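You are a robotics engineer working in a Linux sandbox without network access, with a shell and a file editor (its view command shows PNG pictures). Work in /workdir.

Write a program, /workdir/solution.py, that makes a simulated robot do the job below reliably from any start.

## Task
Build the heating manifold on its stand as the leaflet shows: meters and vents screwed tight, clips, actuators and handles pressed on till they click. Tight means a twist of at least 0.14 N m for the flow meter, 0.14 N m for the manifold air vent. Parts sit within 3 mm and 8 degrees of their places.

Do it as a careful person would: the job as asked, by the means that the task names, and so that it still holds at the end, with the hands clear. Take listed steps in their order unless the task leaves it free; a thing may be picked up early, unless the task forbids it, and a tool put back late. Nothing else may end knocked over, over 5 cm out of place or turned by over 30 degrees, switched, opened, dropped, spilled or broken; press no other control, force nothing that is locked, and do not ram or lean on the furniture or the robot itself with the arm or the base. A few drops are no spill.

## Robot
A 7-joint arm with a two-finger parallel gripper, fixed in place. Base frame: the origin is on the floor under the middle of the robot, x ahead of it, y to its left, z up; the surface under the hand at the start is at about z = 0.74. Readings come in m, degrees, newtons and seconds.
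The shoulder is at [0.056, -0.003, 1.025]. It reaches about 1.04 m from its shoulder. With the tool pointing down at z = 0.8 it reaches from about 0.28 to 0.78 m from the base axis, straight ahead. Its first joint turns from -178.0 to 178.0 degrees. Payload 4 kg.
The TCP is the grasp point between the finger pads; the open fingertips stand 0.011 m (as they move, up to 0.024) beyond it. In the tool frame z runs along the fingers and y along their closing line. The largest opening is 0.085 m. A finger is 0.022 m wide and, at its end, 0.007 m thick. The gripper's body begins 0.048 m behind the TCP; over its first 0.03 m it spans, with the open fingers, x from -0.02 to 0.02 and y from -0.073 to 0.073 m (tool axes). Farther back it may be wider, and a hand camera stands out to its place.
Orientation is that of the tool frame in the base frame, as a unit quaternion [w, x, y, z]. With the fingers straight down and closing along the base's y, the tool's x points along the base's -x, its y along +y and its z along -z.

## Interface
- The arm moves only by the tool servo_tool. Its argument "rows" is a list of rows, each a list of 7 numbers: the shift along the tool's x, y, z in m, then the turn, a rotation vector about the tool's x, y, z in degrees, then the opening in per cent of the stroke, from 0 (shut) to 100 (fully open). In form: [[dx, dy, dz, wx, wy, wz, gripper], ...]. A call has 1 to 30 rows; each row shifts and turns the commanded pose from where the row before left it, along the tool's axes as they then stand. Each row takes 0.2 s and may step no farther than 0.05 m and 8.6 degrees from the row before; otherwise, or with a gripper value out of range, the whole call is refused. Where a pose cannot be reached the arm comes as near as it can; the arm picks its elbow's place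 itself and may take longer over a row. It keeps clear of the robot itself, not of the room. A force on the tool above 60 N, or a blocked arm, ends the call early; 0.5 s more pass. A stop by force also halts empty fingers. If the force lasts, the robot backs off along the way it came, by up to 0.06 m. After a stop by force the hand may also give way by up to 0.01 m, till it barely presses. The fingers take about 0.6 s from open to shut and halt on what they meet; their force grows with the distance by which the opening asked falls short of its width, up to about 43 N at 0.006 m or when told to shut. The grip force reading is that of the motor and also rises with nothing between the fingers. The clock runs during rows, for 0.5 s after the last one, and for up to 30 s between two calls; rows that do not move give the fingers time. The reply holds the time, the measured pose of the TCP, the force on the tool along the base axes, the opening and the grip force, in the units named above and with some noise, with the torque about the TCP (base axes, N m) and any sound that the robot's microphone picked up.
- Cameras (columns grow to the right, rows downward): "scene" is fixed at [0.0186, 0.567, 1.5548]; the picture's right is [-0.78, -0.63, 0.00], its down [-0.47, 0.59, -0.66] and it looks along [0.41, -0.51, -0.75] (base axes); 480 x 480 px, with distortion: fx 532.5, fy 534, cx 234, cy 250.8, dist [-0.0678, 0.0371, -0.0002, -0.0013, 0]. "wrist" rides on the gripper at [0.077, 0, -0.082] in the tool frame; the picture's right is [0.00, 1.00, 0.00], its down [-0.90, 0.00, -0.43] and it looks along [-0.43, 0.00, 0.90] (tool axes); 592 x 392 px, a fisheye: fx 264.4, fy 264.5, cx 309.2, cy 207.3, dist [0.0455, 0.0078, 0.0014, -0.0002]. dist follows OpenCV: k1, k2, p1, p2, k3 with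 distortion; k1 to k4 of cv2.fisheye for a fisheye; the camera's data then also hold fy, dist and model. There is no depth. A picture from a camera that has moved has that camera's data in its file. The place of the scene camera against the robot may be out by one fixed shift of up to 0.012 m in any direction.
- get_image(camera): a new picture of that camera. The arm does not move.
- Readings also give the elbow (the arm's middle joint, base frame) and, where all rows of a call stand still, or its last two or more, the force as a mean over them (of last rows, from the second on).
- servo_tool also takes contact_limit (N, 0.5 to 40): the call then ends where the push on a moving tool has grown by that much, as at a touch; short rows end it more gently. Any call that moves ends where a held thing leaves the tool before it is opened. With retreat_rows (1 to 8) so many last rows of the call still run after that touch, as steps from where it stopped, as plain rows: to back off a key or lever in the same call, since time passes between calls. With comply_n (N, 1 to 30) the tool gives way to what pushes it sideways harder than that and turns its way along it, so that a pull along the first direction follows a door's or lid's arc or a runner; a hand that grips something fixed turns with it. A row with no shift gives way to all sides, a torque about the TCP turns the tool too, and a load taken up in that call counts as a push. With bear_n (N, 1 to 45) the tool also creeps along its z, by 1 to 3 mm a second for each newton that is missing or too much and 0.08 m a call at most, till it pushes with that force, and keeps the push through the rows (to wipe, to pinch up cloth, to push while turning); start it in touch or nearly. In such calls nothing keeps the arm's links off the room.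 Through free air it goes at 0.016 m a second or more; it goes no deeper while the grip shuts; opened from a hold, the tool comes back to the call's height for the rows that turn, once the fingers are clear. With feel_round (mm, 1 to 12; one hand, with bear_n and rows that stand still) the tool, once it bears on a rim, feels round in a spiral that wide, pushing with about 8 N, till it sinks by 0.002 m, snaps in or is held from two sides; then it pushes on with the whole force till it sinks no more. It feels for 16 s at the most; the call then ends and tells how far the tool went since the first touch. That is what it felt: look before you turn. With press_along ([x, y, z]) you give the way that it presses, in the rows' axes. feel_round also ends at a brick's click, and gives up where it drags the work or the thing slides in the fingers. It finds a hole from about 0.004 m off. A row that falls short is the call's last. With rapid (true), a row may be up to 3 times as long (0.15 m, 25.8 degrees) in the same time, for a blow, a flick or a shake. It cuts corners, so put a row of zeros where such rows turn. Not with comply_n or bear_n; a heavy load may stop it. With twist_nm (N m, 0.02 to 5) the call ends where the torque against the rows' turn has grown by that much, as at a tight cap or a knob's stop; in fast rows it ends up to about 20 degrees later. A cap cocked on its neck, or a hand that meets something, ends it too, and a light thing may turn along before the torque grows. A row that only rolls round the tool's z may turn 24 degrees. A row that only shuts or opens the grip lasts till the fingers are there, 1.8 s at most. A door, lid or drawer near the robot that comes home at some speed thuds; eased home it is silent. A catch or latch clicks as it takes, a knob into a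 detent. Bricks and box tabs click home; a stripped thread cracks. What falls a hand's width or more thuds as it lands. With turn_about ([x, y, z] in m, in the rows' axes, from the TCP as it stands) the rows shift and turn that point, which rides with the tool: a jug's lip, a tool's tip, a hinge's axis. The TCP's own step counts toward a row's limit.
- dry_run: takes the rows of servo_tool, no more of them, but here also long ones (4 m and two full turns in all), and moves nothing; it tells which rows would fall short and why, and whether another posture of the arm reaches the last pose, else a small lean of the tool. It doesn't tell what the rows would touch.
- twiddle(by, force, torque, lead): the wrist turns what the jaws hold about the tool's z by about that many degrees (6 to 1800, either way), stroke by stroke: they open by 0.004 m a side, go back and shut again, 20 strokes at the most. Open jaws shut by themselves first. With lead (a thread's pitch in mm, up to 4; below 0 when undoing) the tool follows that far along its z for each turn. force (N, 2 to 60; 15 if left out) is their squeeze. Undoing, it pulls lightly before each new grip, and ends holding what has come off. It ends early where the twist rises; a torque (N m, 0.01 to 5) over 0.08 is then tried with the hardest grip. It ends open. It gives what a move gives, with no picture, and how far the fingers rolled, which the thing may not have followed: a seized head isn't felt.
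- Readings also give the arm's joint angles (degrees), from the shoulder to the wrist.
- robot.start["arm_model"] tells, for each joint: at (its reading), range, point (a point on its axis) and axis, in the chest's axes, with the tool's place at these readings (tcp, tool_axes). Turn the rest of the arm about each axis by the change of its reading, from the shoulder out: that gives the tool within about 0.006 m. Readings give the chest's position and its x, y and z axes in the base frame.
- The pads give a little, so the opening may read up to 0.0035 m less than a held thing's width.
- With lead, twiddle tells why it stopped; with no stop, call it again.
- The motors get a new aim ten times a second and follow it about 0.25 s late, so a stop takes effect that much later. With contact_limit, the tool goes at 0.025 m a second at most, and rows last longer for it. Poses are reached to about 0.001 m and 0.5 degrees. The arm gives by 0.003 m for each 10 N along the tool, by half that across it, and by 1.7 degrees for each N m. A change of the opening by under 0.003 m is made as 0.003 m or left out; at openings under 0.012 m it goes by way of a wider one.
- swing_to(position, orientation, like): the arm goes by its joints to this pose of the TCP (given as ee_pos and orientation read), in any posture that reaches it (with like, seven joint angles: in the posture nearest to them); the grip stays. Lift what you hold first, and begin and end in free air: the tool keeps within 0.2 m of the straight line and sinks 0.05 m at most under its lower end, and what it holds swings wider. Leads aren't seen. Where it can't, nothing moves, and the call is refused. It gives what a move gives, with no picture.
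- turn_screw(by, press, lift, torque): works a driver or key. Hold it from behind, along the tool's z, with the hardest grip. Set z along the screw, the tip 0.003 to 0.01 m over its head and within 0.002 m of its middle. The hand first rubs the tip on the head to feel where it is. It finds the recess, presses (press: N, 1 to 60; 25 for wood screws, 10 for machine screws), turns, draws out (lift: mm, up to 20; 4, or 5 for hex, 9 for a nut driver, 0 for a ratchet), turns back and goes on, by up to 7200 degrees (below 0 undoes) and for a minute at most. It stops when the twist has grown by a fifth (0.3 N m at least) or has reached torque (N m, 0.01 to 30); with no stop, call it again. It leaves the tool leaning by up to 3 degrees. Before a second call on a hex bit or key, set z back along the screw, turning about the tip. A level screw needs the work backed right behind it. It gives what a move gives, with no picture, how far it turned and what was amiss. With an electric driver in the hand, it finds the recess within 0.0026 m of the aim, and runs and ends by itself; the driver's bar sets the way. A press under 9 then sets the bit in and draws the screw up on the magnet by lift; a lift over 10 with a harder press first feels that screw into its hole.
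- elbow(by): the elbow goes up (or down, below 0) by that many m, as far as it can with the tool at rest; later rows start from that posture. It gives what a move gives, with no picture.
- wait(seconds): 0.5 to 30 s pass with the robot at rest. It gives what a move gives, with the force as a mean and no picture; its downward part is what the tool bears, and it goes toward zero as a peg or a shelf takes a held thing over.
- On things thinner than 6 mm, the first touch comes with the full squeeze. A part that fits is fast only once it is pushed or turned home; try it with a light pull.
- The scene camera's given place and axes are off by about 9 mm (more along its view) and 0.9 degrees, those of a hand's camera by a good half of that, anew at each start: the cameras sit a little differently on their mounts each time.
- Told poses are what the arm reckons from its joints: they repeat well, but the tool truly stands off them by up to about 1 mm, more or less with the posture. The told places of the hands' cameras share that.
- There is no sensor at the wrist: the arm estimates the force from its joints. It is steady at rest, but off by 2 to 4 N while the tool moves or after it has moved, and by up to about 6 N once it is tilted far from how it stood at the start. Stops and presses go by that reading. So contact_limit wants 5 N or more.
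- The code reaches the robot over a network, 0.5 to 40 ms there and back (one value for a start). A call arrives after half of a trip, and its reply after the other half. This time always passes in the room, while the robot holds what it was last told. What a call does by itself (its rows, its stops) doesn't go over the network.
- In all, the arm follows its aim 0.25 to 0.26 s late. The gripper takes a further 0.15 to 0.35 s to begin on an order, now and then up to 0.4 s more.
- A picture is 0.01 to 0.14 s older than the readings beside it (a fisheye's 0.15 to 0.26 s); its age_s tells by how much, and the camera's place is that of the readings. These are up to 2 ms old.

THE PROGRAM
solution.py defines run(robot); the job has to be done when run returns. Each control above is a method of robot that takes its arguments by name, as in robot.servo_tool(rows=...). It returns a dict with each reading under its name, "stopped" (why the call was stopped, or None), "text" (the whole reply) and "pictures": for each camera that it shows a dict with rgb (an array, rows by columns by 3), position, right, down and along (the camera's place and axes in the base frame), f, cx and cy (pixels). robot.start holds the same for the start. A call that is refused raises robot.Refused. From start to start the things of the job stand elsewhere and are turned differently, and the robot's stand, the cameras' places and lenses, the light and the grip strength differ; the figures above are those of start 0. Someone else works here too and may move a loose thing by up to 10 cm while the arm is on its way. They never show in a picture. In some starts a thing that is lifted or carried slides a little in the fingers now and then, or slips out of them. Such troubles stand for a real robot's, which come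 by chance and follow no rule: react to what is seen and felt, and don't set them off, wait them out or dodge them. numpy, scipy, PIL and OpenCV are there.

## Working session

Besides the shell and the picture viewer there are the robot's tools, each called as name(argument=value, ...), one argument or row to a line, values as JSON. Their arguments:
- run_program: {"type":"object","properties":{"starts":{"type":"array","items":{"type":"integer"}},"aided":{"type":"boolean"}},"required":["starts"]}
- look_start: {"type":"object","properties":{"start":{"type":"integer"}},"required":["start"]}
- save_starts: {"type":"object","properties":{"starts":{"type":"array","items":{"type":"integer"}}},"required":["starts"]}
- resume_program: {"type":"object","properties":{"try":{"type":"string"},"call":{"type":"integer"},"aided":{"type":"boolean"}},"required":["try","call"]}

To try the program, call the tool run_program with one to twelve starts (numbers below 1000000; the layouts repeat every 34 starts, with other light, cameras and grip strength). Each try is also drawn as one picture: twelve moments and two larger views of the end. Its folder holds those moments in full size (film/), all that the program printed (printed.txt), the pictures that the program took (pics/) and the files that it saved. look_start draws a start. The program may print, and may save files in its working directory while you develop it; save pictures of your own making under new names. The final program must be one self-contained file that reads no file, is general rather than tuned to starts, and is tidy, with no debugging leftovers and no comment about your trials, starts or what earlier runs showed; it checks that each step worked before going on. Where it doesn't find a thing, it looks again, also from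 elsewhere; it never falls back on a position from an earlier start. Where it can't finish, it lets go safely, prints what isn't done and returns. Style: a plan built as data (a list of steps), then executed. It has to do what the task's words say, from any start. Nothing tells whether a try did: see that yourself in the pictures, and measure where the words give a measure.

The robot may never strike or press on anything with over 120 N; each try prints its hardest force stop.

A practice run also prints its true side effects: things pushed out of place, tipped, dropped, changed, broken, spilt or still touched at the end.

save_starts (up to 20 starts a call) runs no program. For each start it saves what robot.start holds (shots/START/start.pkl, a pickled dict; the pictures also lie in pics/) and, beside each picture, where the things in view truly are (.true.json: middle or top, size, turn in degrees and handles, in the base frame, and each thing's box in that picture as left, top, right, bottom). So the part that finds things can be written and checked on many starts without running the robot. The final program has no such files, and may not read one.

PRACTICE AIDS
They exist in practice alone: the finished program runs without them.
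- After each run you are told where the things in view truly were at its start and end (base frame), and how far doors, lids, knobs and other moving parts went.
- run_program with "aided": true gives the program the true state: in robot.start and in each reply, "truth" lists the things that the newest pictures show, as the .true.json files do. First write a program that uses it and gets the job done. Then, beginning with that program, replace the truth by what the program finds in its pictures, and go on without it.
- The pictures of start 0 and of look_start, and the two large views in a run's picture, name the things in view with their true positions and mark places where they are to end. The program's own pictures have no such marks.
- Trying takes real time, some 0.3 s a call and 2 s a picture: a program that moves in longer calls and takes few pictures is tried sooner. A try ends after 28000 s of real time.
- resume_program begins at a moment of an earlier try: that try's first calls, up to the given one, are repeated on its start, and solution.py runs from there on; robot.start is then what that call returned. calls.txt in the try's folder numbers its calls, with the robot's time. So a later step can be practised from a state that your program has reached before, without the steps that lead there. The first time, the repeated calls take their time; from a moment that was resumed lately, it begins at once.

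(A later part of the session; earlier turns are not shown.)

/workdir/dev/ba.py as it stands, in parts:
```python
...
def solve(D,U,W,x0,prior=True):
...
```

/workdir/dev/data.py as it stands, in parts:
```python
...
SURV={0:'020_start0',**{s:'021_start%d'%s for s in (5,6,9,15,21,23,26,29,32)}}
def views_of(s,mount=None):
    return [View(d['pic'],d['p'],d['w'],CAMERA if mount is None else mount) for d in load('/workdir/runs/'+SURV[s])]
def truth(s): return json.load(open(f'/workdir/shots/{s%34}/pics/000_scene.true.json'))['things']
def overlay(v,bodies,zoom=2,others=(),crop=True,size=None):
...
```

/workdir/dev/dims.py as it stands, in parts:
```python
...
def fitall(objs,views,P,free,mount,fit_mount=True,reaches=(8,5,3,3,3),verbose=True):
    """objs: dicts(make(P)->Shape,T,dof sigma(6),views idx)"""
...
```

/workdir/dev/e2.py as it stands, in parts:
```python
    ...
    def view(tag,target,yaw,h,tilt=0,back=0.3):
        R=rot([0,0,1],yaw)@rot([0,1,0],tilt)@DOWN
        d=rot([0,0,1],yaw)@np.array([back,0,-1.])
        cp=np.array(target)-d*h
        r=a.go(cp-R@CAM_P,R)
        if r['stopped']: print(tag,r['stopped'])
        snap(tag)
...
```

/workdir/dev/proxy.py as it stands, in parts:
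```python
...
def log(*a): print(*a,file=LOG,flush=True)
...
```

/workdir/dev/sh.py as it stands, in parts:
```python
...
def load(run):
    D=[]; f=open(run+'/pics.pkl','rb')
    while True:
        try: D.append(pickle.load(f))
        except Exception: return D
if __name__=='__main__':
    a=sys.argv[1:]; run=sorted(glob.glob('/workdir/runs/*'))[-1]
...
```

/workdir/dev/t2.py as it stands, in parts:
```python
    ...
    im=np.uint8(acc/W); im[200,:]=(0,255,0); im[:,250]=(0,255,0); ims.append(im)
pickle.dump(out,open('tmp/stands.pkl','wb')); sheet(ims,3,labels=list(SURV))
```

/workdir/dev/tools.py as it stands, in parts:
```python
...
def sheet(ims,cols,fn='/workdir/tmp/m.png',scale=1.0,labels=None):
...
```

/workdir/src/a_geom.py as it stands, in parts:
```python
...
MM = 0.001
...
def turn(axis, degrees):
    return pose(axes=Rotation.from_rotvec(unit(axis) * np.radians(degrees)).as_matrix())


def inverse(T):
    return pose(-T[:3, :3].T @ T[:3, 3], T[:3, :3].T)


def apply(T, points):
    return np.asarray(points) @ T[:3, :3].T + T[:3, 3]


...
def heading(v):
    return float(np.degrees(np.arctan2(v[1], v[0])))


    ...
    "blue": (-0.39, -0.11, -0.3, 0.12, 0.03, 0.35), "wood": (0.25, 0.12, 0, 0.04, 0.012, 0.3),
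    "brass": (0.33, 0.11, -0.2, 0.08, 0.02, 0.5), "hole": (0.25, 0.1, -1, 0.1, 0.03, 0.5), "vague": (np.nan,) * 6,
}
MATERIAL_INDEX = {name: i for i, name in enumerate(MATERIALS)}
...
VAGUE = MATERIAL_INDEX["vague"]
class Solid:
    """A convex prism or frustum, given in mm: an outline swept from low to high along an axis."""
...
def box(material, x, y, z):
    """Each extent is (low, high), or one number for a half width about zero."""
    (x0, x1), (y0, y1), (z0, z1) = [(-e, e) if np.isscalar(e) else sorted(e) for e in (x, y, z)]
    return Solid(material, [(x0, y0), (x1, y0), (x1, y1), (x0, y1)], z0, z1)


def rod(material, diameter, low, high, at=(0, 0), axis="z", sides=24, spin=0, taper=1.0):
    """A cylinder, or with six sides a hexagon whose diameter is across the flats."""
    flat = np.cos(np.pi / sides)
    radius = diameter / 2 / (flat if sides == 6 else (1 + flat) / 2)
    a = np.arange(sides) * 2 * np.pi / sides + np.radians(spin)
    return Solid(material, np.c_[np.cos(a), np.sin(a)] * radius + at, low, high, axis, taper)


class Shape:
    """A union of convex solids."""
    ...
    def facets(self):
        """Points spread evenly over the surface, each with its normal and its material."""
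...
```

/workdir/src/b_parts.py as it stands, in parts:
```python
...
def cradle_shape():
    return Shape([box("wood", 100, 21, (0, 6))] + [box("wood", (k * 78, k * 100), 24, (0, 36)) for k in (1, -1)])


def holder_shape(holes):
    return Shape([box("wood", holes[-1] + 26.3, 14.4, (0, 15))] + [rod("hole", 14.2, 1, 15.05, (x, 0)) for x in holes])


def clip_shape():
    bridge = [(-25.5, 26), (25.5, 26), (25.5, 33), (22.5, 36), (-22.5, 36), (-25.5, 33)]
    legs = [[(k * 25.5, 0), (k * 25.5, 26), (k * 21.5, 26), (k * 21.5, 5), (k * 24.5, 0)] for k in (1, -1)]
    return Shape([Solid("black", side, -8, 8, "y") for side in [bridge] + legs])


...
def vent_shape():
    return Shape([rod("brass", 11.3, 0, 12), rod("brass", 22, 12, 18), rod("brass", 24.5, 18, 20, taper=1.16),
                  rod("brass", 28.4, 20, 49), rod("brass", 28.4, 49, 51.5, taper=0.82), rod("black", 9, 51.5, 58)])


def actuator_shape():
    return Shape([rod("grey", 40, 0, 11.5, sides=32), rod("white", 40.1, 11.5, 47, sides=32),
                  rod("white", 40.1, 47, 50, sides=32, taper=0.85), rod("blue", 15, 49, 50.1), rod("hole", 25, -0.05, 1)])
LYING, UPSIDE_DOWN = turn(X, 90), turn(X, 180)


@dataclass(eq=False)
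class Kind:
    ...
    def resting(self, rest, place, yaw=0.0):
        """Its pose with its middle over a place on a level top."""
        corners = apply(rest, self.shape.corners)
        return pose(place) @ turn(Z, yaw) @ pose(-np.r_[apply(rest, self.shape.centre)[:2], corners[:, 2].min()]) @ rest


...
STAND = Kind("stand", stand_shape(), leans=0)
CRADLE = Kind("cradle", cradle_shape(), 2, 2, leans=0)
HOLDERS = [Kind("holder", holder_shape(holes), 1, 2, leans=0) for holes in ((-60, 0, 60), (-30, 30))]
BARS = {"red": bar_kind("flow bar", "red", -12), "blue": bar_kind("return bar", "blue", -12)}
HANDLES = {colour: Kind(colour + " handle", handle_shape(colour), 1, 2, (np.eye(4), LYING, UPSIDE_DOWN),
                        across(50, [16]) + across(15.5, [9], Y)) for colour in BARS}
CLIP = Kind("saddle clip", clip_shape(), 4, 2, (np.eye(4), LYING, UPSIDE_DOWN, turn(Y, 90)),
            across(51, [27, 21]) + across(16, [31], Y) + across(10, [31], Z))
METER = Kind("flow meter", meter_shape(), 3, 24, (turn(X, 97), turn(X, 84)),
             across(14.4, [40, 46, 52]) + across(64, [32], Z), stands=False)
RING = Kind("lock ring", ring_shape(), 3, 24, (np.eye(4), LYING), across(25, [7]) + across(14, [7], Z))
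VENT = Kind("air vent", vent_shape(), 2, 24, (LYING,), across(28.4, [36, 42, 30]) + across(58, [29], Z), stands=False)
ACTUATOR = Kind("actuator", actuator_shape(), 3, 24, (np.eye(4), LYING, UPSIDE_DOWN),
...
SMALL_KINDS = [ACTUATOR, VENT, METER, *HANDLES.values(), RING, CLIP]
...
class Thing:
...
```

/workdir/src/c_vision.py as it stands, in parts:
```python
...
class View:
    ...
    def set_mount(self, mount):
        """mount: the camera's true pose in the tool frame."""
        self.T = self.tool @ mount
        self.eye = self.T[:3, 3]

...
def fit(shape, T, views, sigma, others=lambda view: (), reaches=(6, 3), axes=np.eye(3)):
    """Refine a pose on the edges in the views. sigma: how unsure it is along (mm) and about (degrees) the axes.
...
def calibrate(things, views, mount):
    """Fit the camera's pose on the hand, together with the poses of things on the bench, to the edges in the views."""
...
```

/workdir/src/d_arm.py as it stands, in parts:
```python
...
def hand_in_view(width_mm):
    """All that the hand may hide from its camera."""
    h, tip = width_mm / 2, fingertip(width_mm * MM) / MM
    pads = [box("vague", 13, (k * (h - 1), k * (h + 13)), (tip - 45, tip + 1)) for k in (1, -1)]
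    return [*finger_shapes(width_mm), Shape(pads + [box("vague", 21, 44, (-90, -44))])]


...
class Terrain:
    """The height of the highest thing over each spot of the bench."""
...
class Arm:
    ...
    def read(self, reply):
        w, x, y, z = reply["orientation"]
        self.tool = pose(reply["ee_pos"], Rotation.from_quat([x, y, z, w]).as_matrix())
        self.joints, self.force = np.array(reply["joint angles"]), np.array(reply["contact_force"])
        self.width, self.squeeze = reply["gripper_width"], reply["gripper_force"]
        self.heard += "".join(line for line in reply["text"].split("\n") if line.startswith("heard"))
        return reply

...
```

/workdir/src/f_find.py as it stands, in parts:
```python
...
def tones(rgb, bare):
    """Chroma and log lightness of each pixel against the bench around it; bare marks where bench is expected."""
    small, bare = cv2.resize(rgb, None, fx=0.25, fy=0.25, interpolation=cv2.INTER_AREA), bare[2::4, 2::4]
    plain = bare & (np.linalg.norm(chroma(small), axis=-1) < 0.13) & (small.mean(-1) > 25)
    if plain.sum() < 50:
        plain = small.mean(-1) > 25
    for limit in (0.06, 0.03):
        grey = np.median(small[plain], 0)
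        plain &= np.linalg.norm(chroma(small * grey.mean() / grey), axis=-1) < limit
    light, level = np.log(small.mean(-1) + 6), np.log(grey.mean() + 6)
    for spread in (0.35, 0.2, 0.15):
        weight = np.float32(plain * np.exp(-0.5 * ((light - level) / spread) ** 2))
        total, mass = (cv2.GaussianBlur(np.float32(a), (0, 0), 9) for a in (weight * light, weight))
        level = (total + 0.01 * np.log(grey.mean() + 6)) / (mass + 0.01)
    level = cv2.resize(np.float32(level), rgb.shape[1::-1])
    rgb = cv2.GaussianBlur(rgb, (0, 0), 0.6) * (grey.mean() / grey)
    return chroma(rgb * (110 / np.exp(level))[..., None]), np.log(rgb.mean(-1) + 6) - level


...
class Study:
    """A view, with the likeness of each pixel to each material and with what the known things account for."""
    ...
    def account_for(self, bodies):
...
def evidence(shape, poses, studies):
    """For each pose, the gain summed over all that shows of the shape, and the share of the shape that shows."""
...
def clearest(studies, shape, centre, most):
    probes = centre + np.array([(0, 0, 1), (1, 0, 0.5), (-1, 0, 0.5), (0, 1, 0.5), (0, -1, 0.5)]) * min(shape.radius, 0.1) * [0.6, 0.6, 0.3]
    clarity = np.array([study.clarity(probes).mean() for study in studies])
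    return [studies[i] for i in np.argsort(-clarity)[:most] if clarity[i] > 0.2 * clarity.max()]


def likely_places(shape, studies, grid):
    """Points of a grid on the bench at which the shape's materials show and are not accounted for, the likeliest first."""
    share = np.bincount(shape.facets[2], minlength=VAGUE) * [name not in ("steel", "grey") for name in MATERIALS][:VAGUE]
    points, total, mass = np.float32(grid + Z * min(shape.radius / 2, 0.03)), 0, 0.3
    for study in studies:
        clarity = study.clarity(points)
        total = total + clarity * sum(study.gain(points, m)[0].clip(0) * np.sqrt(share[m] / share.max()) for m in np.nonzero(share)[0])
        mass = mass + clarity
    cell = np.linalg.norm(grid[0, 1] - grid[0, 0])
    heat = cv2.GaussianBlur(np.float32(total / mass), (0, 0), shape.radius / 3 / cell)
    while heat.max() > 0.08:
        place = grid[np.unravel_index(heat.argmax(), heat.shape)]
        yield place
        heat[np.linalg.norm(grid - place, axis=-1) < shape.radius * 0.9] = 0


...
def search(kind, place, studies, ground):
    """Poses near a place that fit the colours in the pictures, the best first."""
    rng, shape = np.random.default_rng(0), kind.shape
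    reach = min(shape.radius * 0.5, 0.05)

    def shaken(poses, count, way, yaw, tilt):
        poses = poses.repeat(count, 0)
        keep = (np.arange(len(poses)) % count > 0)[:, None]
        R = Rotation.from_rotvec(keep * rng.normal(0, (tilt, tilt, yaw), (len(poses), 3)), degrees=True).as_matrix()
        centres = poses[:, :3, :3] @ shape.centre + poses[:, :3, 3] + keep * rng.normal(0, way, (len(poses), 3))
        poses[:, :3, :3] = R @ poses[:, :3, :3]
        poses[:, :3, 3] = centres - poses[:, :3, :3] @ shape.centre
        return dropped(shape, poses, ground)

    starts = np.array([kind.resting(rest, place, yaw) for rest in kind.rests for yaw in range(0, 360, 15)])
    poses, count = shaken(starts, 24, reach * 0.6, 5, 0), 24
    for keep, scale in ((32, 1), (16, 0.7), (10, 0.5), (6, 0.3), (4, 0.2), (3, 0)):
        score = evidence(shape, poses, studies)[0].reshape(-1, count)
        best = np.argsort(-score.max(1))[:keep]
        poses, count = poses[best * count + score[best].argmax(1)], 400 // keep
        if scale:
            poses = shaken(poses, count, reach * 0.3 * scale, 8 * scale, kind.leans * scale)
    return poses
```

View /workdir/tmp/m.png

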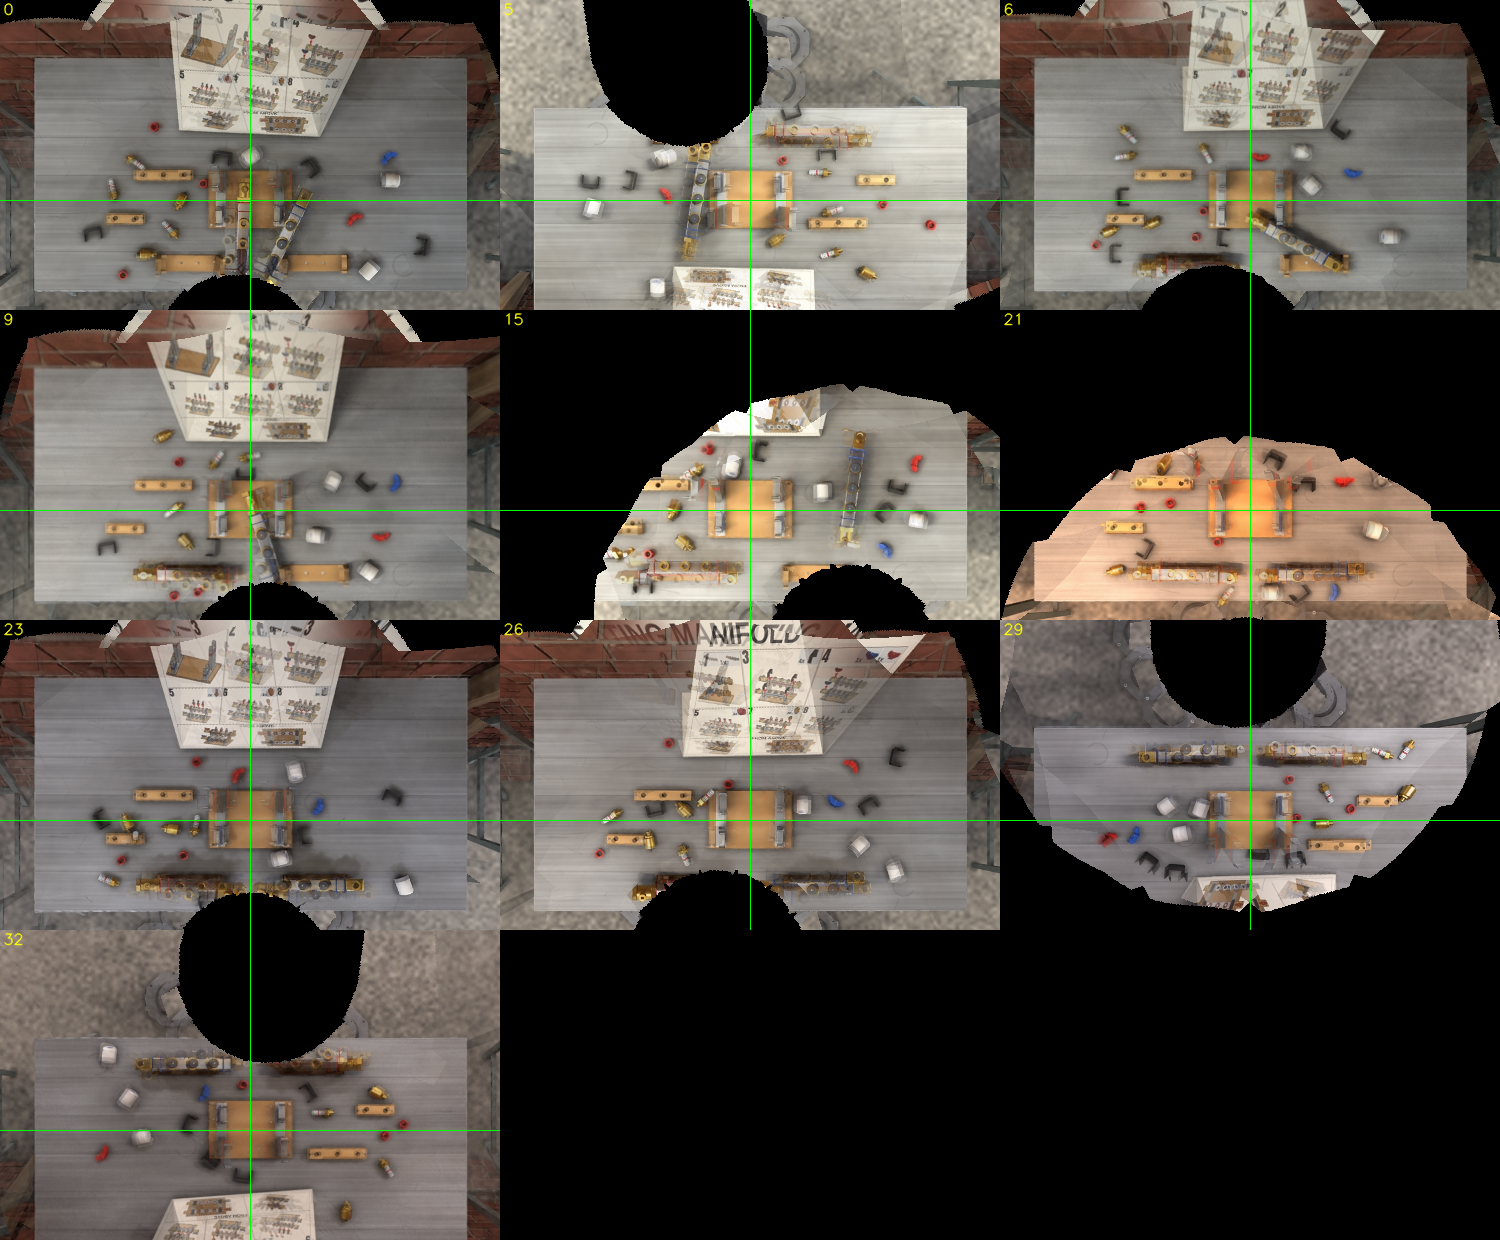

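```bash
cd /workdir
python3 - <<'E'
p='/workdir/src/b_parts.py'; s=open(p).read()
s=s.replace('''def clip_shape():''','''def leaflet_shape():
    return Shape([Solid("white", [(0, 0), (2, 0), (150.5, 257), (148.5, 257)], -210, 210, "x")])


def clip_shape():''')
s=s.replace('''CRADLE = ''','''LEAFLET = Kind("leaflet", leaflet_shape(), leans=0)
LEAFLET_ROOM = Kind("room for the leaflet", Shape([Solid("vague", [(-8, 0), (290, 0), (165, 270), (145, 270)], -218, 218, "x")]))
CRADLE = ''')
s=s.replace('''(turn(X, 97), turn(X, 84)),''','''(turn(X, 97), turn(X, 84), np.eye(4)),''')
s=s.replace('''VENT = Kind("air vent", vent_shape(), 2, 24, (LYING,),''','''VENT = Kind("air vent", vent_shape(), 2, 24, (LYING, np.eye(4)),''')
s=s.replace('''    return Shape([rod("grey", 40, 0, 11.5, sides=32), rod("white", 40.1, 11.5, 47, sides=32),
                  rod("white", 40.1, 47, 50, sides=32, taper=0.85), rod("blue", 15, 49, 50.1), rod("hole", 25, -0.05, 1)])
''','''    return Shape([rod("grey", 40, 0, 11.5, sides=32), rod("white", 40.1, 11.5, 47, sides=32),
                  rod("white", 40.1, 47, 50, sides=32, taper=0.85), rod("blue", 15, 49, 50.1), rod("vague", 25, -0.05, 1)])


''')
open(p,'w').write(s)
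E
cat >> src/f_find.py <<'E'


def hiding(bodies):
    """What may hide a thing in a view: the given bodies and the hand."""
    return lambda view: [*bodies, *((shape, view.tool) for shape in hand_in_view(round(view.width / MM)))]


def judged(kind, T, studies, bodies):
    """A pose refined on the edges, and how sure it is that such a thing lies there."""
    tilt = kind.leans * 0.5
    T, support = fit(kind.shape, T, [s.view for s in studies], (3, 3, 1.5 if tilt else 0, tilt, tilt, 5), hiding(bodies), (5, 3))
    total, seen = evidence(kind.shape, T[None], studies)
    return T, float(total[0] / (seen[0] + 0.5)) * support, support


def find(kind, count, studies, grid, ground, bodies):
    """Up to count things of a kind that the known bodies do not account for."""
    candidates, found = [], []
    for place in itertools.islice(likely_places(kind.shape, studies, grid), count + 3):
        near = clearest(studies, kind.shape, place, 5)
        if near:
            candidates += [(*judged(kind, T, near, bodies), near) for T in search(kind, place, near[:3], ground)]
    while len(found) < count and candidates:
        T, sure, support, near = max(candidates, key=lambda c: c[1])
        found.append(Thing(kind, T))
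        found[-1].info = (round(sure, 2), round(support, 2))
        for study in studies:
            study.account_for([found[-1].body])
        candidates = [(T, float(np.divide(*(np.r_[evidence(kind.shape, T[None], near)] + [0, 0.5]))) * support, support, near) for T, _, support, near in candidates]
    if found:
        found[-1].info += (round(max(c[1] for c in candidates), 2),)
    return found
E
cat > dev/t3.py <<'E'
from dev.data import *
def grid_of(T,x,y,step):
    g=np.stack(np.meshgrid(np.arange(*x,step),np.arange(*y,step),[0],indexing='ij'),-1)[:,:,0]; return apply(T,g)
ST=pickle.load(open('tmp/stands.pkl','rb')); NAME={'flow bar':'flow bar','return bar':'return bar','lock ring':'red lock ring','saddle clip':'saddle clip','flow meter':'flow meter','actuator':'valve actuator','air vent':'manifold air vent'}
def one(s):
    T,m=ST[s]; V=views_of(s,m); t=time.time()
    if T[:2,1]@T[:2,3]<0: T=T@turn(Z,180)
    th=Thing(STAND,T); m,q=calibrate([th],[st.view for st in clearest([Study(v,[]) for v in V],STAND.shape,th.centre,9)],m)
    for v in V: v.set_mount(m)
    things=[th]; S=[Study(v,[th.body]) for v in V]; tr=truth(s); out='== %d q %.2f\n'%(s,q)
    for kind in [LEAFLET,*BARS.values(),CRADLE,*HOLDERS,*SMALL_KINDS]:
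        g=grid_of(th.T,(-.62,.62),(-.29,.38),0.004)
        ground=Terrain([x.body for x in things if x.kind in (STAND,CRADLE,*HOLDERS)] if kind.grips else [])
        F=find(kind,kind.count,S,g,ground,[x.body for x in things]); things+=F; out+=' '+kind.name+':'
        for f in F:
            c=[np.array(x['centre']) for x in tr if x['name']==NAME.get(kind.name)]
            if c: e=min((f.centre-x for x in c),key=np.linalg.norm)*1000; e='%.0f'%np.linalg.norm(e)
            elif kind.grips: e='-'
            else: L=inverse(th.T)@f.T; e='%s %.1f'%(np.round(L[:2,3]*1000,1),heading(L[:3,0]))
            out+=' %s%s'%(e,str(tuple(map(float,f.info))).replace(' ',''))
        if kind is LEAFLET:
            pickle.dump(F[0].T,open('tmp/leaf%d.pkl'%s,'wb')); things[-1]=Thing(LEAFLET_ROOM,F[0].T)
            for st in S: st.account_for([things[-1].body])
        if kind in (HOLDERS[1],): out+='\n'
    pickle.dump((m,[(x.kind.name,x.kind.shape.radius,x.T) for x in things]),open('tmp/found%d.pkl'%s,'wb'))
    return out+' t=%.0f'%(time.time()-t)
if __name__=='__main__':
    import multiprocessing as mp
    for o in mp.Pool(2).imap(one,[int(a) for a in sys.argv[1:]] or list(SURV)): print(o)
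E
export OMP_NUM_THREADS=1 OPENBLAS_NUM_THREADS=1; python3 -m dev.t3 0 5 9 23
```

```text
== 0 q 0.49
 leaflet: [ -1.4 198.2] -2.8(0.17,0.59,0.0) flow bar: 3(0.53,0.56,0.08) return bar: 2(0.55,0.6,0.06) cradle: [ 190.  -186.6] -0.4(0.97,0.4) [-183.7 -187.1] 179.8(0.88,0.38,0.13) holder: [-259.9   70.9] -0.0(1.93,0.76,0.32) holder: [-374.8  -59.3] -0.1(1.69,0.75,0.05)
 actuator: 11(0.91,0.52) 3(0.86,0.62) 11(0.52,0.4,-0.02) air vent: 2(1.37,0.6) 189(1.14,0.57,-0.02) flow meter: 3(0.96,0.73) 2(0.9,0.75) 2(0.81,0.72,-0.06) red handle: -(1.37,0.68,0.35) blue handle: -(1.65,0.67,0.0) lock ring: 2(1.73,0.76) 3(1.6,0.76) 2(0.95,0.76,0.0) saddle clip: 2(1.18,0.56) 2(1.07,0.45) 2(1.07,0.53) 3(1.05,0.43,0.07) t=30
== 5 q 0.65
 leaflet: [206.6 442.7] -179.6(-0.02,0.27,-0.02) flow bar: 2(0.57,0.57,-0.0) return bar: 2(0.41,0.57,0.0) cradle: [-187.3 -193.5] 1.0(0.26,0.3) [-244.7   71.4] -5.7(0.04,0.16,-0.01) holder: [ 40.5 264.1] 113.7(0.0,0.0,0.0) holder: [-375.4  -59.9] -179.8(0.71,0.73,-0.03)
 actuator: 8(0.33,0.32) 12(0.19,0.29) 448(0.14,0.19,0.02) air vent: 285(1.23,0.62) 1(1.01,0.66,0.03) flow meter: 1(0.51,0.69) 1(0.43,0.7) 1(0.42,0.7,0.02) red handle: -(1.42,0.74,0.37) blue handle: -(0.0,0.07,-0.01) lock ring: 0(1.39,0.8) 1(1.36,0.83) 1(0.93,0.79,-0.0) saddle clip: 1(0.98,0.6) 1(0.96,0.66) 89(0.34,0.24) 256(0.17,0.1,0.12) t=30
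== 9 q 0.46
 leaflet: [-391.6  465.9] 170.4(-0.0,0.06,-0.0) flow bar: 2(0.45,0.45,0.05) return bar: 14(0.22,0.39,0.04) cradle: [ 192.7 -186.6] -0.4(0.8,0.35) [-274.9   72.4] 174.3(0.1,0.14,-0.01) holder: [-344.5  -59.5] -179.9(0.4,0.51,0.14) holder: [-160.1 -199.6] 180.0(0.19,0.17,-0.02)
 actuator: 1(0.83,0.61) 154(0.31,0.17) 422(0.26,0.15,0.24) air vent: 1(0.72,0.48) 462(0.03,0.13,-0.03) flow meter: 1(0.52,0.64) 76(0.03,0.11) 90(0.02,0.08,-0.02) red handle: -(1.27,0.63,0.21) blue handle: -(1.48,0.58,0.0) lock ring: 1(0.97,0.67) 1(0.84,0.73) 1(0.8,0.61,-0.0) saddle clip: 1(0.9,0.39) 2(0.69,0.43) 250(0.23,0.2) 197(0.16,0.08,0.05) t=28
== 23 q 0.58
 leaflet: [  1.8 213.7] 0.1(0.31,0.6,0.0) flow bar: 3(0.75,0.55,-0.03) return bar: 3(0.45,0.53,-0.04) cradle: [-245.3   77.7] -1.0(0.16,0.24) [-353.3   15.8] 61.7(-0.01,0.09,-0.02) holder: [-197.6 -199.8] -0.3(0.29,0.27,0.22) holder: [-374.8  -59.5] 180.0(0.6,0.54,0.18)
 actuator: 4(1.37,0.77) 5(1.19,0.71) 6(0.59,0.51,0.08) air vent: 128(1.13,0.54) 5(0.42,0.46,0.01) flow meter: 4(0.79,0.72) 4(0.61,0.66) 78(0.08,0.07,0.01) red handle: -(1.34,0.59,0.21) blue handle: -(1.45,0.58,-0.0) lock ring: 5(1.41,0.69) 4(1.2,0.74) 5(1.19,0.75,-0.0) saddle clip: 7(1.12,0.46) 15(0.35,0.16) 19(0.34,0.16) 12(0.07,0.16,0.05) t=28
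```

```bash
cd /workdir && cat > dev/t4.py <<'E'
from dev.data import *
from dev.dims import fitall
m,F=pickle.load(open('tmp/found0.pkl','rb')); V=views_of(0,m)
cr=[T for n,r,T in F if n=='cradle']; ho=[T for n,r,T in F if n=='holder']; leaf=pickle.load(open('tmp/leaf0.pkl','rb'))
def cradle(P): return Shape([box("wood", P['L'], P['W'], (0, P['H']))] + [box("wood", (k * P['a'], k * P['b']), P['W'], (0, P['h'])) for k in (1, -1)]+[box('wood',(k*P['a'],k*P['b']),(j*P['i'],j*P['W']),(0,P['t'])) for k in (1,-1) for j in (1,-1)])
P=dict(L=100,W=24,H=6,a=86,b=100,h=26,i=16,t=36)
d=[.01,.01,1e-5,1e-5,1e-5,.05]
o=[dict(name='c',make=cradle,T=T,dof=d,views=range(7)) for T in cr]
P,_=fitall(o,V,P,list(P),m,False,(6,5,4,3,3))
def hol(n): return lambda P: Shape([box("wood", P['L'], P['W'], (0, P['H']))] + [rod("hole", P['D'], 1, P['H']+.05, (x*P['s'], 0)) for x in n])
for n,T,p in (((-1,0,1),ho[0],dict(L=86,W=14.4,H=15,D=14,s=60)),((-1,1),ho[1],dict(L=56,W=14.4,H=15,D=14,s=30))):
    fitall([dict(name='h',make=hol(n),T=T,dof=d,views=range(10))],V,p,list(p),m,False,(6,5,4,3,3))
lf=lambda P: Shape([Solid("white", [(0, 0), (2, 0), (P['y']+2, P['z']), (P['y'], P['z'])], -P['w'], P['w'], "x")])
ol=dict(name='l',make=lf,T=leaf,dof=d,views=range(12)); PL,_=fitall([ol],V,dict(y=148,z=257,w=210),['y','z','w'],m,False,(20,20,15,10,10,6,6,5,4,3,3))
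ims=[overlay(V[i],[(cradle(P),o[k]['T'])],5,size=450) for i,k in ((0,0),(1,0),(2,1),(3,1),(4,1),(2,0))]+[overlay(V[i],[(lf(PL),ol['T'])],3,size=450) for i in (7,8,10)]
sheet(ims,3)
E
python3 -m dev.t4
```

```text
mount [ 79.58   3.05 -81.67] [ 0.27 -0.05 -0.32]
c sup 0.62 824 origin [ 335.56 -243.67  740.  ] centre [ 335.56 -243.67  759.13] ypr [-89.77   0.     0.  ]
c sup 0.66 886 origin [333.98 136.24 740.  ] centre [333.98 136.24 759.13] ypr [90.28  0.    0.  ]
{'L': 99.13, 'W': 24.4, 'H': 5.37, 'a': 81.32, 'b': 94.87, 'h': 30.51, 'i': 18.14, 't': 38.16}
mount [ 79.58   3.05 -81.67] [ 0.27 -0.05 -0.32]
h sup 0.75 1300 origin [593.98 211.88 740.  ] centre [593.98 211.88 748.14] ypr [-89.8   0.    0. ]
{'L': 85.74, 'W': 14.02, 'H': 16.22, 'D': 13.61, 's': 59.87}
mount [ 79.58   3.05 -81.67] [ 0.27 -0.05 -0.32]
h sup 0.80 627 origin [463.45 326.45 740.  ] centre [463.45 326.45 748.21] ypr [-89.85   0.     0.  ]
{'L': 55.69, 'W': 14.16, 'H': 16.37, 'D': 13.69, 's': 29.91}
mount [ 79.58   3.05 -81.67] [ 0.27 -0.05 -0.32]
l sup 0.67 1594 origin [723.44 -43.82 740.09] centre [796.85 -47.03 873.71] ypr [-92.51  -0.    -0.  ]
{'y': 144.97, 'z': 267.25, 'w': 209.88}
```

View /workdir/tmp/m.png

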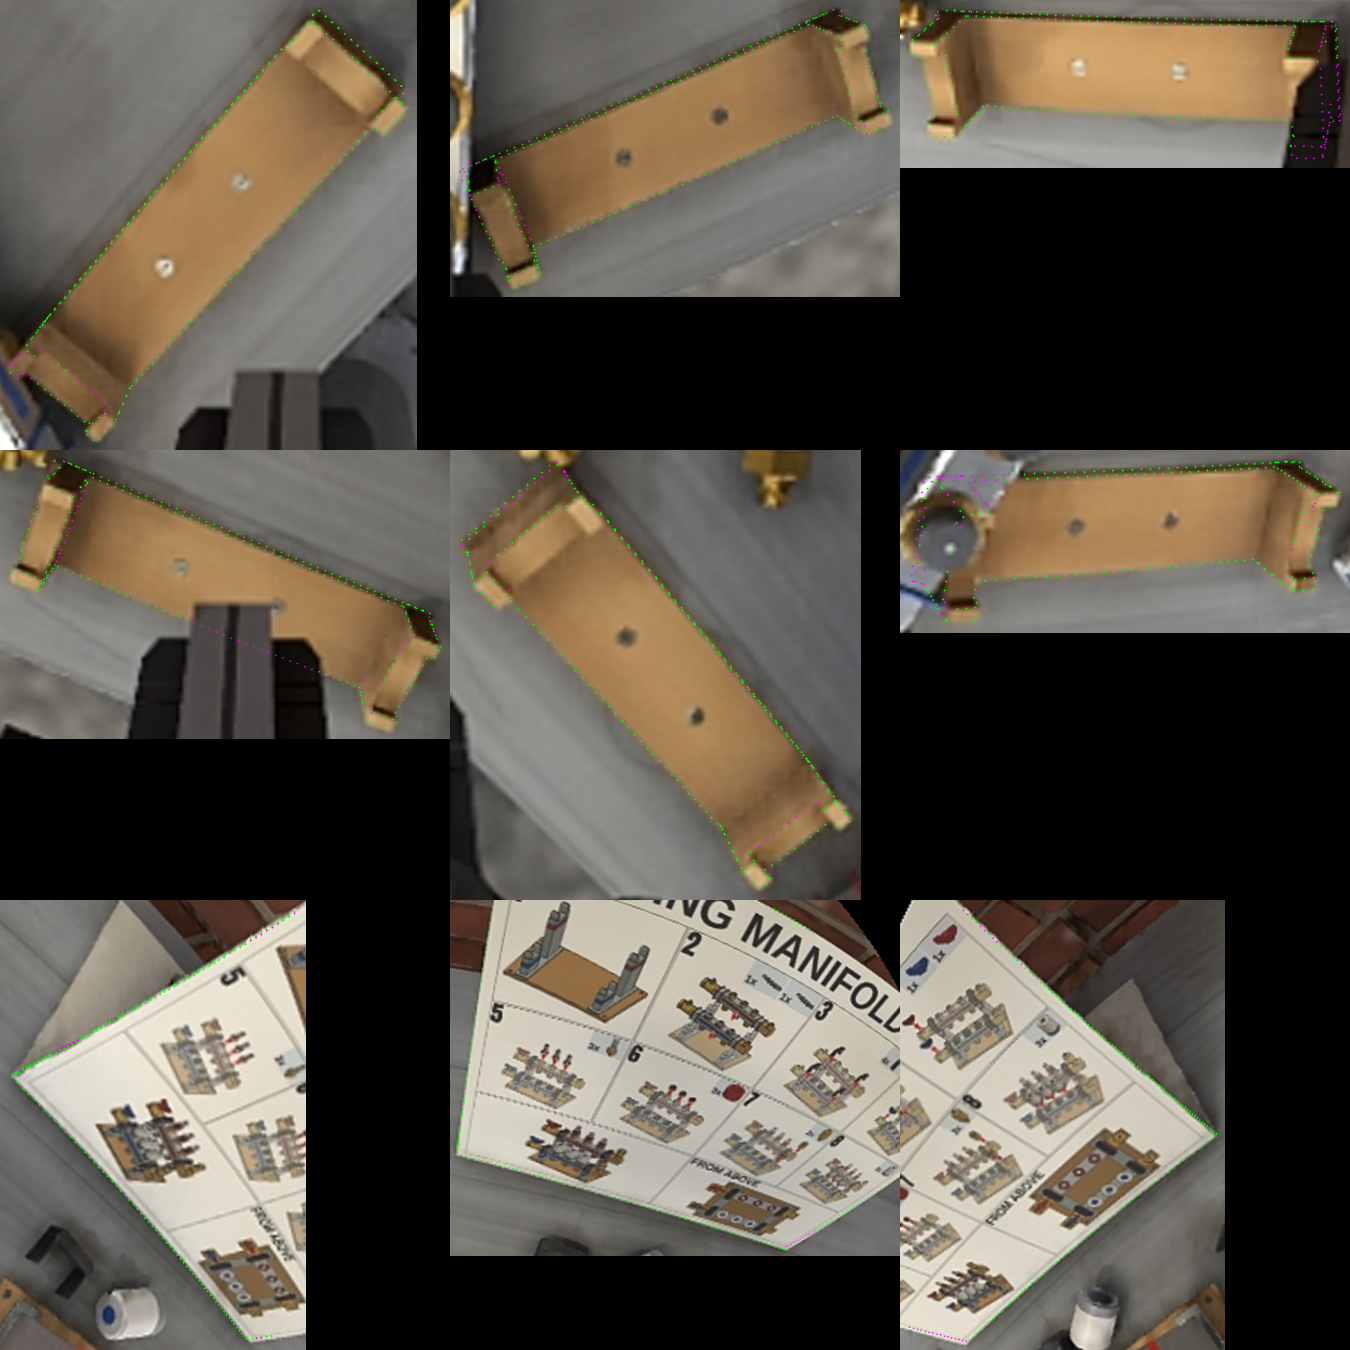

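```bash
cd /workdir && python3 - <<'E'
p='/workdir/src/b_parts.py'; s=open(p).read()
s=s.replace('''    return Shape([box("wood", 100, 21, (0, 6))] + [box("wood", (k * 78, k * 100), 24, (0, 36)) for k in (1, -1)])''',
'''    blocks = [box("wood", (k * 81.3, k * 95), 24.4, (0, 30.5)) for k in (1, -1)]
    lugs = [box("wood", (k * 81.3, k * 95), (j * 18, j * 24.4), (0, 38)) for k in (1, -1) for j in (1, -1)]
    return Shape([box("wood", 99, 24.4, (0, 5.5))] + blocks + lugs)''')
s=s.replace('''box("wood", holes[-1] + 26.3, 14.4, (0, 15))] + [rod("hole", 14.2, 1, 15.05, (x, 0))''','''box("wood", holes[-1] + 25.8, 14.1, (0, 16))] + [rod("hole", 13.7, 1, 16.05, (x, 0))''')
s=s.replace('''Solid("white", [(0, 0), (2, 0), (150.5, 257), (148.5, 257)], -210, 210, "x")''','''Solid("paper", [(0, 0), (2, 0), (147, 267), (145, 267)], -210, 210, "x")''')
s=s.replace('''[(-8, 0), (290, 0), (165, 270), (145, 270)], -218, 218''','''[(-6, 0), (220, 0), (165, 275), (143, 275)], -215, 215''')
open(p,'w').write(s)
p='/workdir/src/a_geom.py'; s=open(p).read()
s=s.replace('''"hole": (0.25, 0.1, -1, 0.1, 0.03, 0.5), "vague"''','''"hole": (0.25, 0.1, -1, 0.1, 0.03, 0.5),
    "paper": (0.04, 0.012, 0.5, 0.02, 0.012, 0.2), "vague"''')
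open(p,'w').write(s)
p='/workdir/src/f_find.py'; s=open(p).read()
old=s[s.index("    light, level = np.log(small.mean(-1) + 6)"):s.index("    rgb = cv2.GaussianBlur(rgb")]
new='''    light = np.log(small.mean(-1) + 6)
    v, u = (np.indices(light.shape) - np.reshape(light.shape, (2, 1, 1)) / 2) / len(light)
    terms, level = np.stack([u * 0 + 1, u, v, u * u, u * v, v * v], -1), np.log(grey.mean() + 6)
    for spread in (0.2, 0.15, 0.12):
        weight = plain * np.exp(-0.5 * ((light - level) / spread) ** 2)
        A = (terms * weight[..., None]).reshape(-1, 6).T
        level = terms @ np.linalg.solve(A @ terms.reshape(-1, 6) + np.diag([1e-6] + [3] * 5), A @ light.ravel())
    for spread in (0.15, 0.12):
        weight = plain * np.exp(-0.5 * ((light - level) / spread) ** 2)
        total, mass = (cv2.GaussianBlur(a, (0, 0), 7) for a in (weight * (light - level), weight))
        level = level + total / (mass + 0.1)
    level = cv2.resize(np.float32(level), rgb.shape[1::-1])
'''
s=s.replace(old,new)
s=s.replace('''def likely_places(shape, studies, grid):''','''def likely_places(kind, studies, grid):''')
s=s.replace('''    share = np.bincount(shape''','''    shape = kind.shape
    height = apply(kind.resting(kind.rests[0], (0, 0, 0)), shape.facets[0])[:, 2].mean()
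    share = np.bincount(shape''')
s=s.replace("np.float32(grid + Z * min(shape.radius / 2, 0.03))","np.float32(grid + Z * height)")
s=s.replace("likely_places(kind.shape, studies, grid), count + 3","likely_places(kind, studies, grid), count + 3")
s=s.replace("reach = min(shape.radius * 0.5, 0.05)","reach = shape.radius * 0.4")
open(p,'w').write(s)
p='/workdir/dev/t3.py'; s=open(p).read()
s=s.replace("CRADLE,*HOLDERS,*SMALL","*HOLDERS,CRADLE,*SMALL").replace("if kind in (HOLDERS[1],)","if kind is CRADLE")
s=s.replace("            for st in S: st.account_for([things[-1].body])","            S=[Study(v,[x.body for x in things]) for v in V]")
s=s.replace("(x.kind.name,x.kind.shape.radius,x.T)","(x.kind.name,x.kind.shape.radius,x.T,getattr(x,'info',(1,1)))")
open(p,'w').write(s)
E
export OMP_NUM_THREADS=1 OPENBLAS_NUM_THREADS=1; python3 -m dev.t3 0 5 9 23 21 15 | cut -c1-420
```

```text
== 0 q 0.49
 leaflet: [ -3.4 198.2] -2.7(0.77,0.72,-0.02) flow bar: 3(0.53,0.56,0.19) return bar: 2(0.55,0.6,0.04) holder: [-197.5 -179.1] -179.5(0.51,0.21,0.4) holder: [-289.6   70.5] -180.0(1.81,0.73,0.38) cradle: [ 194.9 -189.9] 180.0(1.7,0.69) [ 194.8 -189.8] 0.0(-0.01,0.69,-0.01)
 actuator: 3(1.1,0.68) 2(0.86,0.63) 11(0.53,0.41,0.01) air vent: 2(1.39,0.61) 189(1.19,0.57,0.56) flow meter: 3(1.0,0.74) 84(0.24,0.24) 196(0.2,0.16,0.15) red handle: -(1.36,0.67,0.36) blue handle: -(1.65,0.67,0.0) lock ring: 2(1.72,0.75) 3(1.6,0.76) 2(0.95,0.77,-0.0) saddle clip: 2(1.19,0.56) 2(1.06,0.54) 2(1.05,0.45) 3(0.98,0.42,0.05) t=29
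== 5 q 0.65
 leaflet: [-542.7   60.1] -137.2(-0.03,0.05,-0.01) flow bar: 2(0.59,0.57,0.14) return bar: 1(0.63,0.58,0.03) holder: [-260.   70.] -179.9(1.5,0.81,0.47) holder: [-210.  -200.7] -0.1(0.62,0.41,0.23) cradle: [-185.  -189.9] 180.0(0.26,0.54) [-344.2   98.4] 128.5(0.0,0.0,0.0)
 actuator: 8(0.33,0.31) 81(0.31,0.22) 9(0.28,0.34,0.13) air vent: 285(1.23,0.62) 1(1.09,0.66,-0.03) flow meter: 1(0.45,0.7) 1(0.36,0.55) 2(0.17,0.57,0.12) red handle: -(1.43,0.74,0.15) blue handle: -(0.0,0.0,0.0) lock ring: 1(1.02,0.82) 1(-0.03,0.78) 1(-0.03,0.82,-0.03) saddle clip: 1(0.98,0.59) 254(0.25,0.14) 181(0.11,0.07) 202(0.09,0.09,0.09) t=29
== 9 q 0.46
 leaflet: [269.6 395.8] 65.4(0.08,0.17,0.05) flow bar: 2(0.47,0.46,0.04) return bar: 13(0.22,0.4,0.03) holder: [-259.7   70.2] -179.9(1.83,0.74,0.51) holder: [-374.4  -59.7] -179.9(1.6,0.75,0.46) cradle: [ 195.2 -189.5] -180.0(1.38,0.58) [-184.7 -189.9] -179.8(0.26,0.45,-0.01)
 actuator: 290(0.35,0.16) 438(0.3,0.14) 300(0.04,0.15,0.05) air vent: 318(0.97,0.52) 1(0.72,0.49,-0.03) flow meter: 140(0.12,0.12) 68(0.08,0.17) 122(0.07,0.12,0.06) red handle: -(1.27,0.63,0.19) blue handle: -(1.49,0.58,0.01) lock ring: 1(1.14,0.69) 1(0.87,0.66) 1(0.86,0.72,-0.0) saddle clip: 1(0.91,0.4) 1(0.84,0.52) 1(0.69,0.44) 78(0.22,0.14,0.16) t=27
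== 23 q 0.58
 leaflet: [  0.5 213.2] 0.2(1.3,0.76,0.01) flow bar: 3(0.75,0.56,-0.04) return bar: 3(0.44,0.54,-0.04) holder: [-259.3   70.6] 0.0(1.99,0.78,0.28) holder: [-374.6  -59.2] 0.1(1.19,0.62,-0.01) cradle: [-185.  -189.6] -179.8(0.37,0.42) [ 194.9 -189.1] -179.9(0.23,0.41,-0.05)
 actuator: 4(1.39,0.77) 5(1.27,0.71) 6(0.55,0.52,-0.08) air vent: 5(1.14,0.53) 127(1.13,0.57,0.0) flow meter: 4(0.82,0.72) 4(0.63,0.65) 5(0.38,0.57,-0.04) red handle: -(1.34,0.59,0.19) blue handle: -(1.46,0.62,-0.0) lock ring: 5(1.4,0.69) 4(1.2,0.73) 5(1.19,0.76,-0.0) saddle clip: 6(1.13,0.47) 19(0.35,0.17) 13(0.32,0.15) 21(0.21,0.17,0.05) t=27
== 21 q 0.64
 leaflet: [ 455.6 -496.4] -174.3(0.08,0.05,0.04) flow bar: 2(0.52,0.53,0.26) return bar: 2(0.5,0.54,0.17) holder: [-260.    70.5] 0.1(1.31,0.71,0.55) holder: [ 184.1 -199.7] -0.2(0.68,0.37,0.26) cradle: [-185.  -189.9] -180.0(0.58,0.54) [ 194.7 -189.2] -179.9(0.38,0.55,0.15)
 actuator: 325(0.1,0.14) 290(0.05,0.07) 252(0.04,0.06,0.01) air vent: 335(1.21,0.65) 2(0.73,0.6,0.3) flow meter: 6(0.26,0.46) 184(0.21,0.26) 183(0.12,0.25,0.1) red handle: -(1.62,0.69,0.51) blue handle: -(1.53,0.7,-0.02) lock ring: 2(1.64,0.8) 1(1.53,0.78) 1(1.43,0.75,0.0) saddle clip: 1(1.03,0.66) 360(0.62,0.33) 214(0.29,0.2) 340(0.28,0.28,0.28) t=23multiprocessing.pool.RemoteTraceback: 
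"""
Traceback (most recent call last):
  File "/workdir/dev/t3.py", line 22, in one
    pickle.dump(F[0].T,open('tmp/leaf%d.pkl'%s,'wb')); things[-1]=Thing(LEAFLET_ROOM,F[0].T)
                ~^^^
IndexError: list index out of range
"""

The above exception was the direct cause of the following exception:

Traceback (most recent call last):
  File "/workdir/dev/t3.py", line 29, in <module>
    for o in mp.Pool(2).imap(one,[int(a) for a in sys.argv[1:]] or list(SURV)): print(o)
             ~~~~~~~~~~~~~~~^^^^^^^^^^^^^^^^^^^^^^^^^^^^^^^^^^^^^^^^^^^^^^^^^^
IndexError: list index out of range
```

```bash
cd /workdir && cat > dev/t1.py <<'E'
from dev.data import *
pal=np.array([(128,128,128),(100,160,160),(255,255,255),(60,90,60),(0,0,0),(255,0,0),(0,0,255),(200,140,80),(255,255,0),(90,40,0),(255,200,230),(255,0,255)],np.uint8)
ims=[]
for a in sys.argv[1:]:
    s,i=map(int,a.split(':')); st=Study(views_of(s)[i],[])
    im=pal[st.likeness[...,:VAGUE].argmax(-1)]; ex=st.material.reshape(st.size).repeat(2,0).repeat(2,1); im[(ex==VAGUE)|~st.usable]//=2
    ims+=[st.view.rgb.astype(np.uint8),im]
sheet(ims,4,scale=0.68)
E
python3 -m dev.t1 5:2 5:10 9:2 9:9 21:4 15:3 23:2 23:3
```

```text
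(no output)
```

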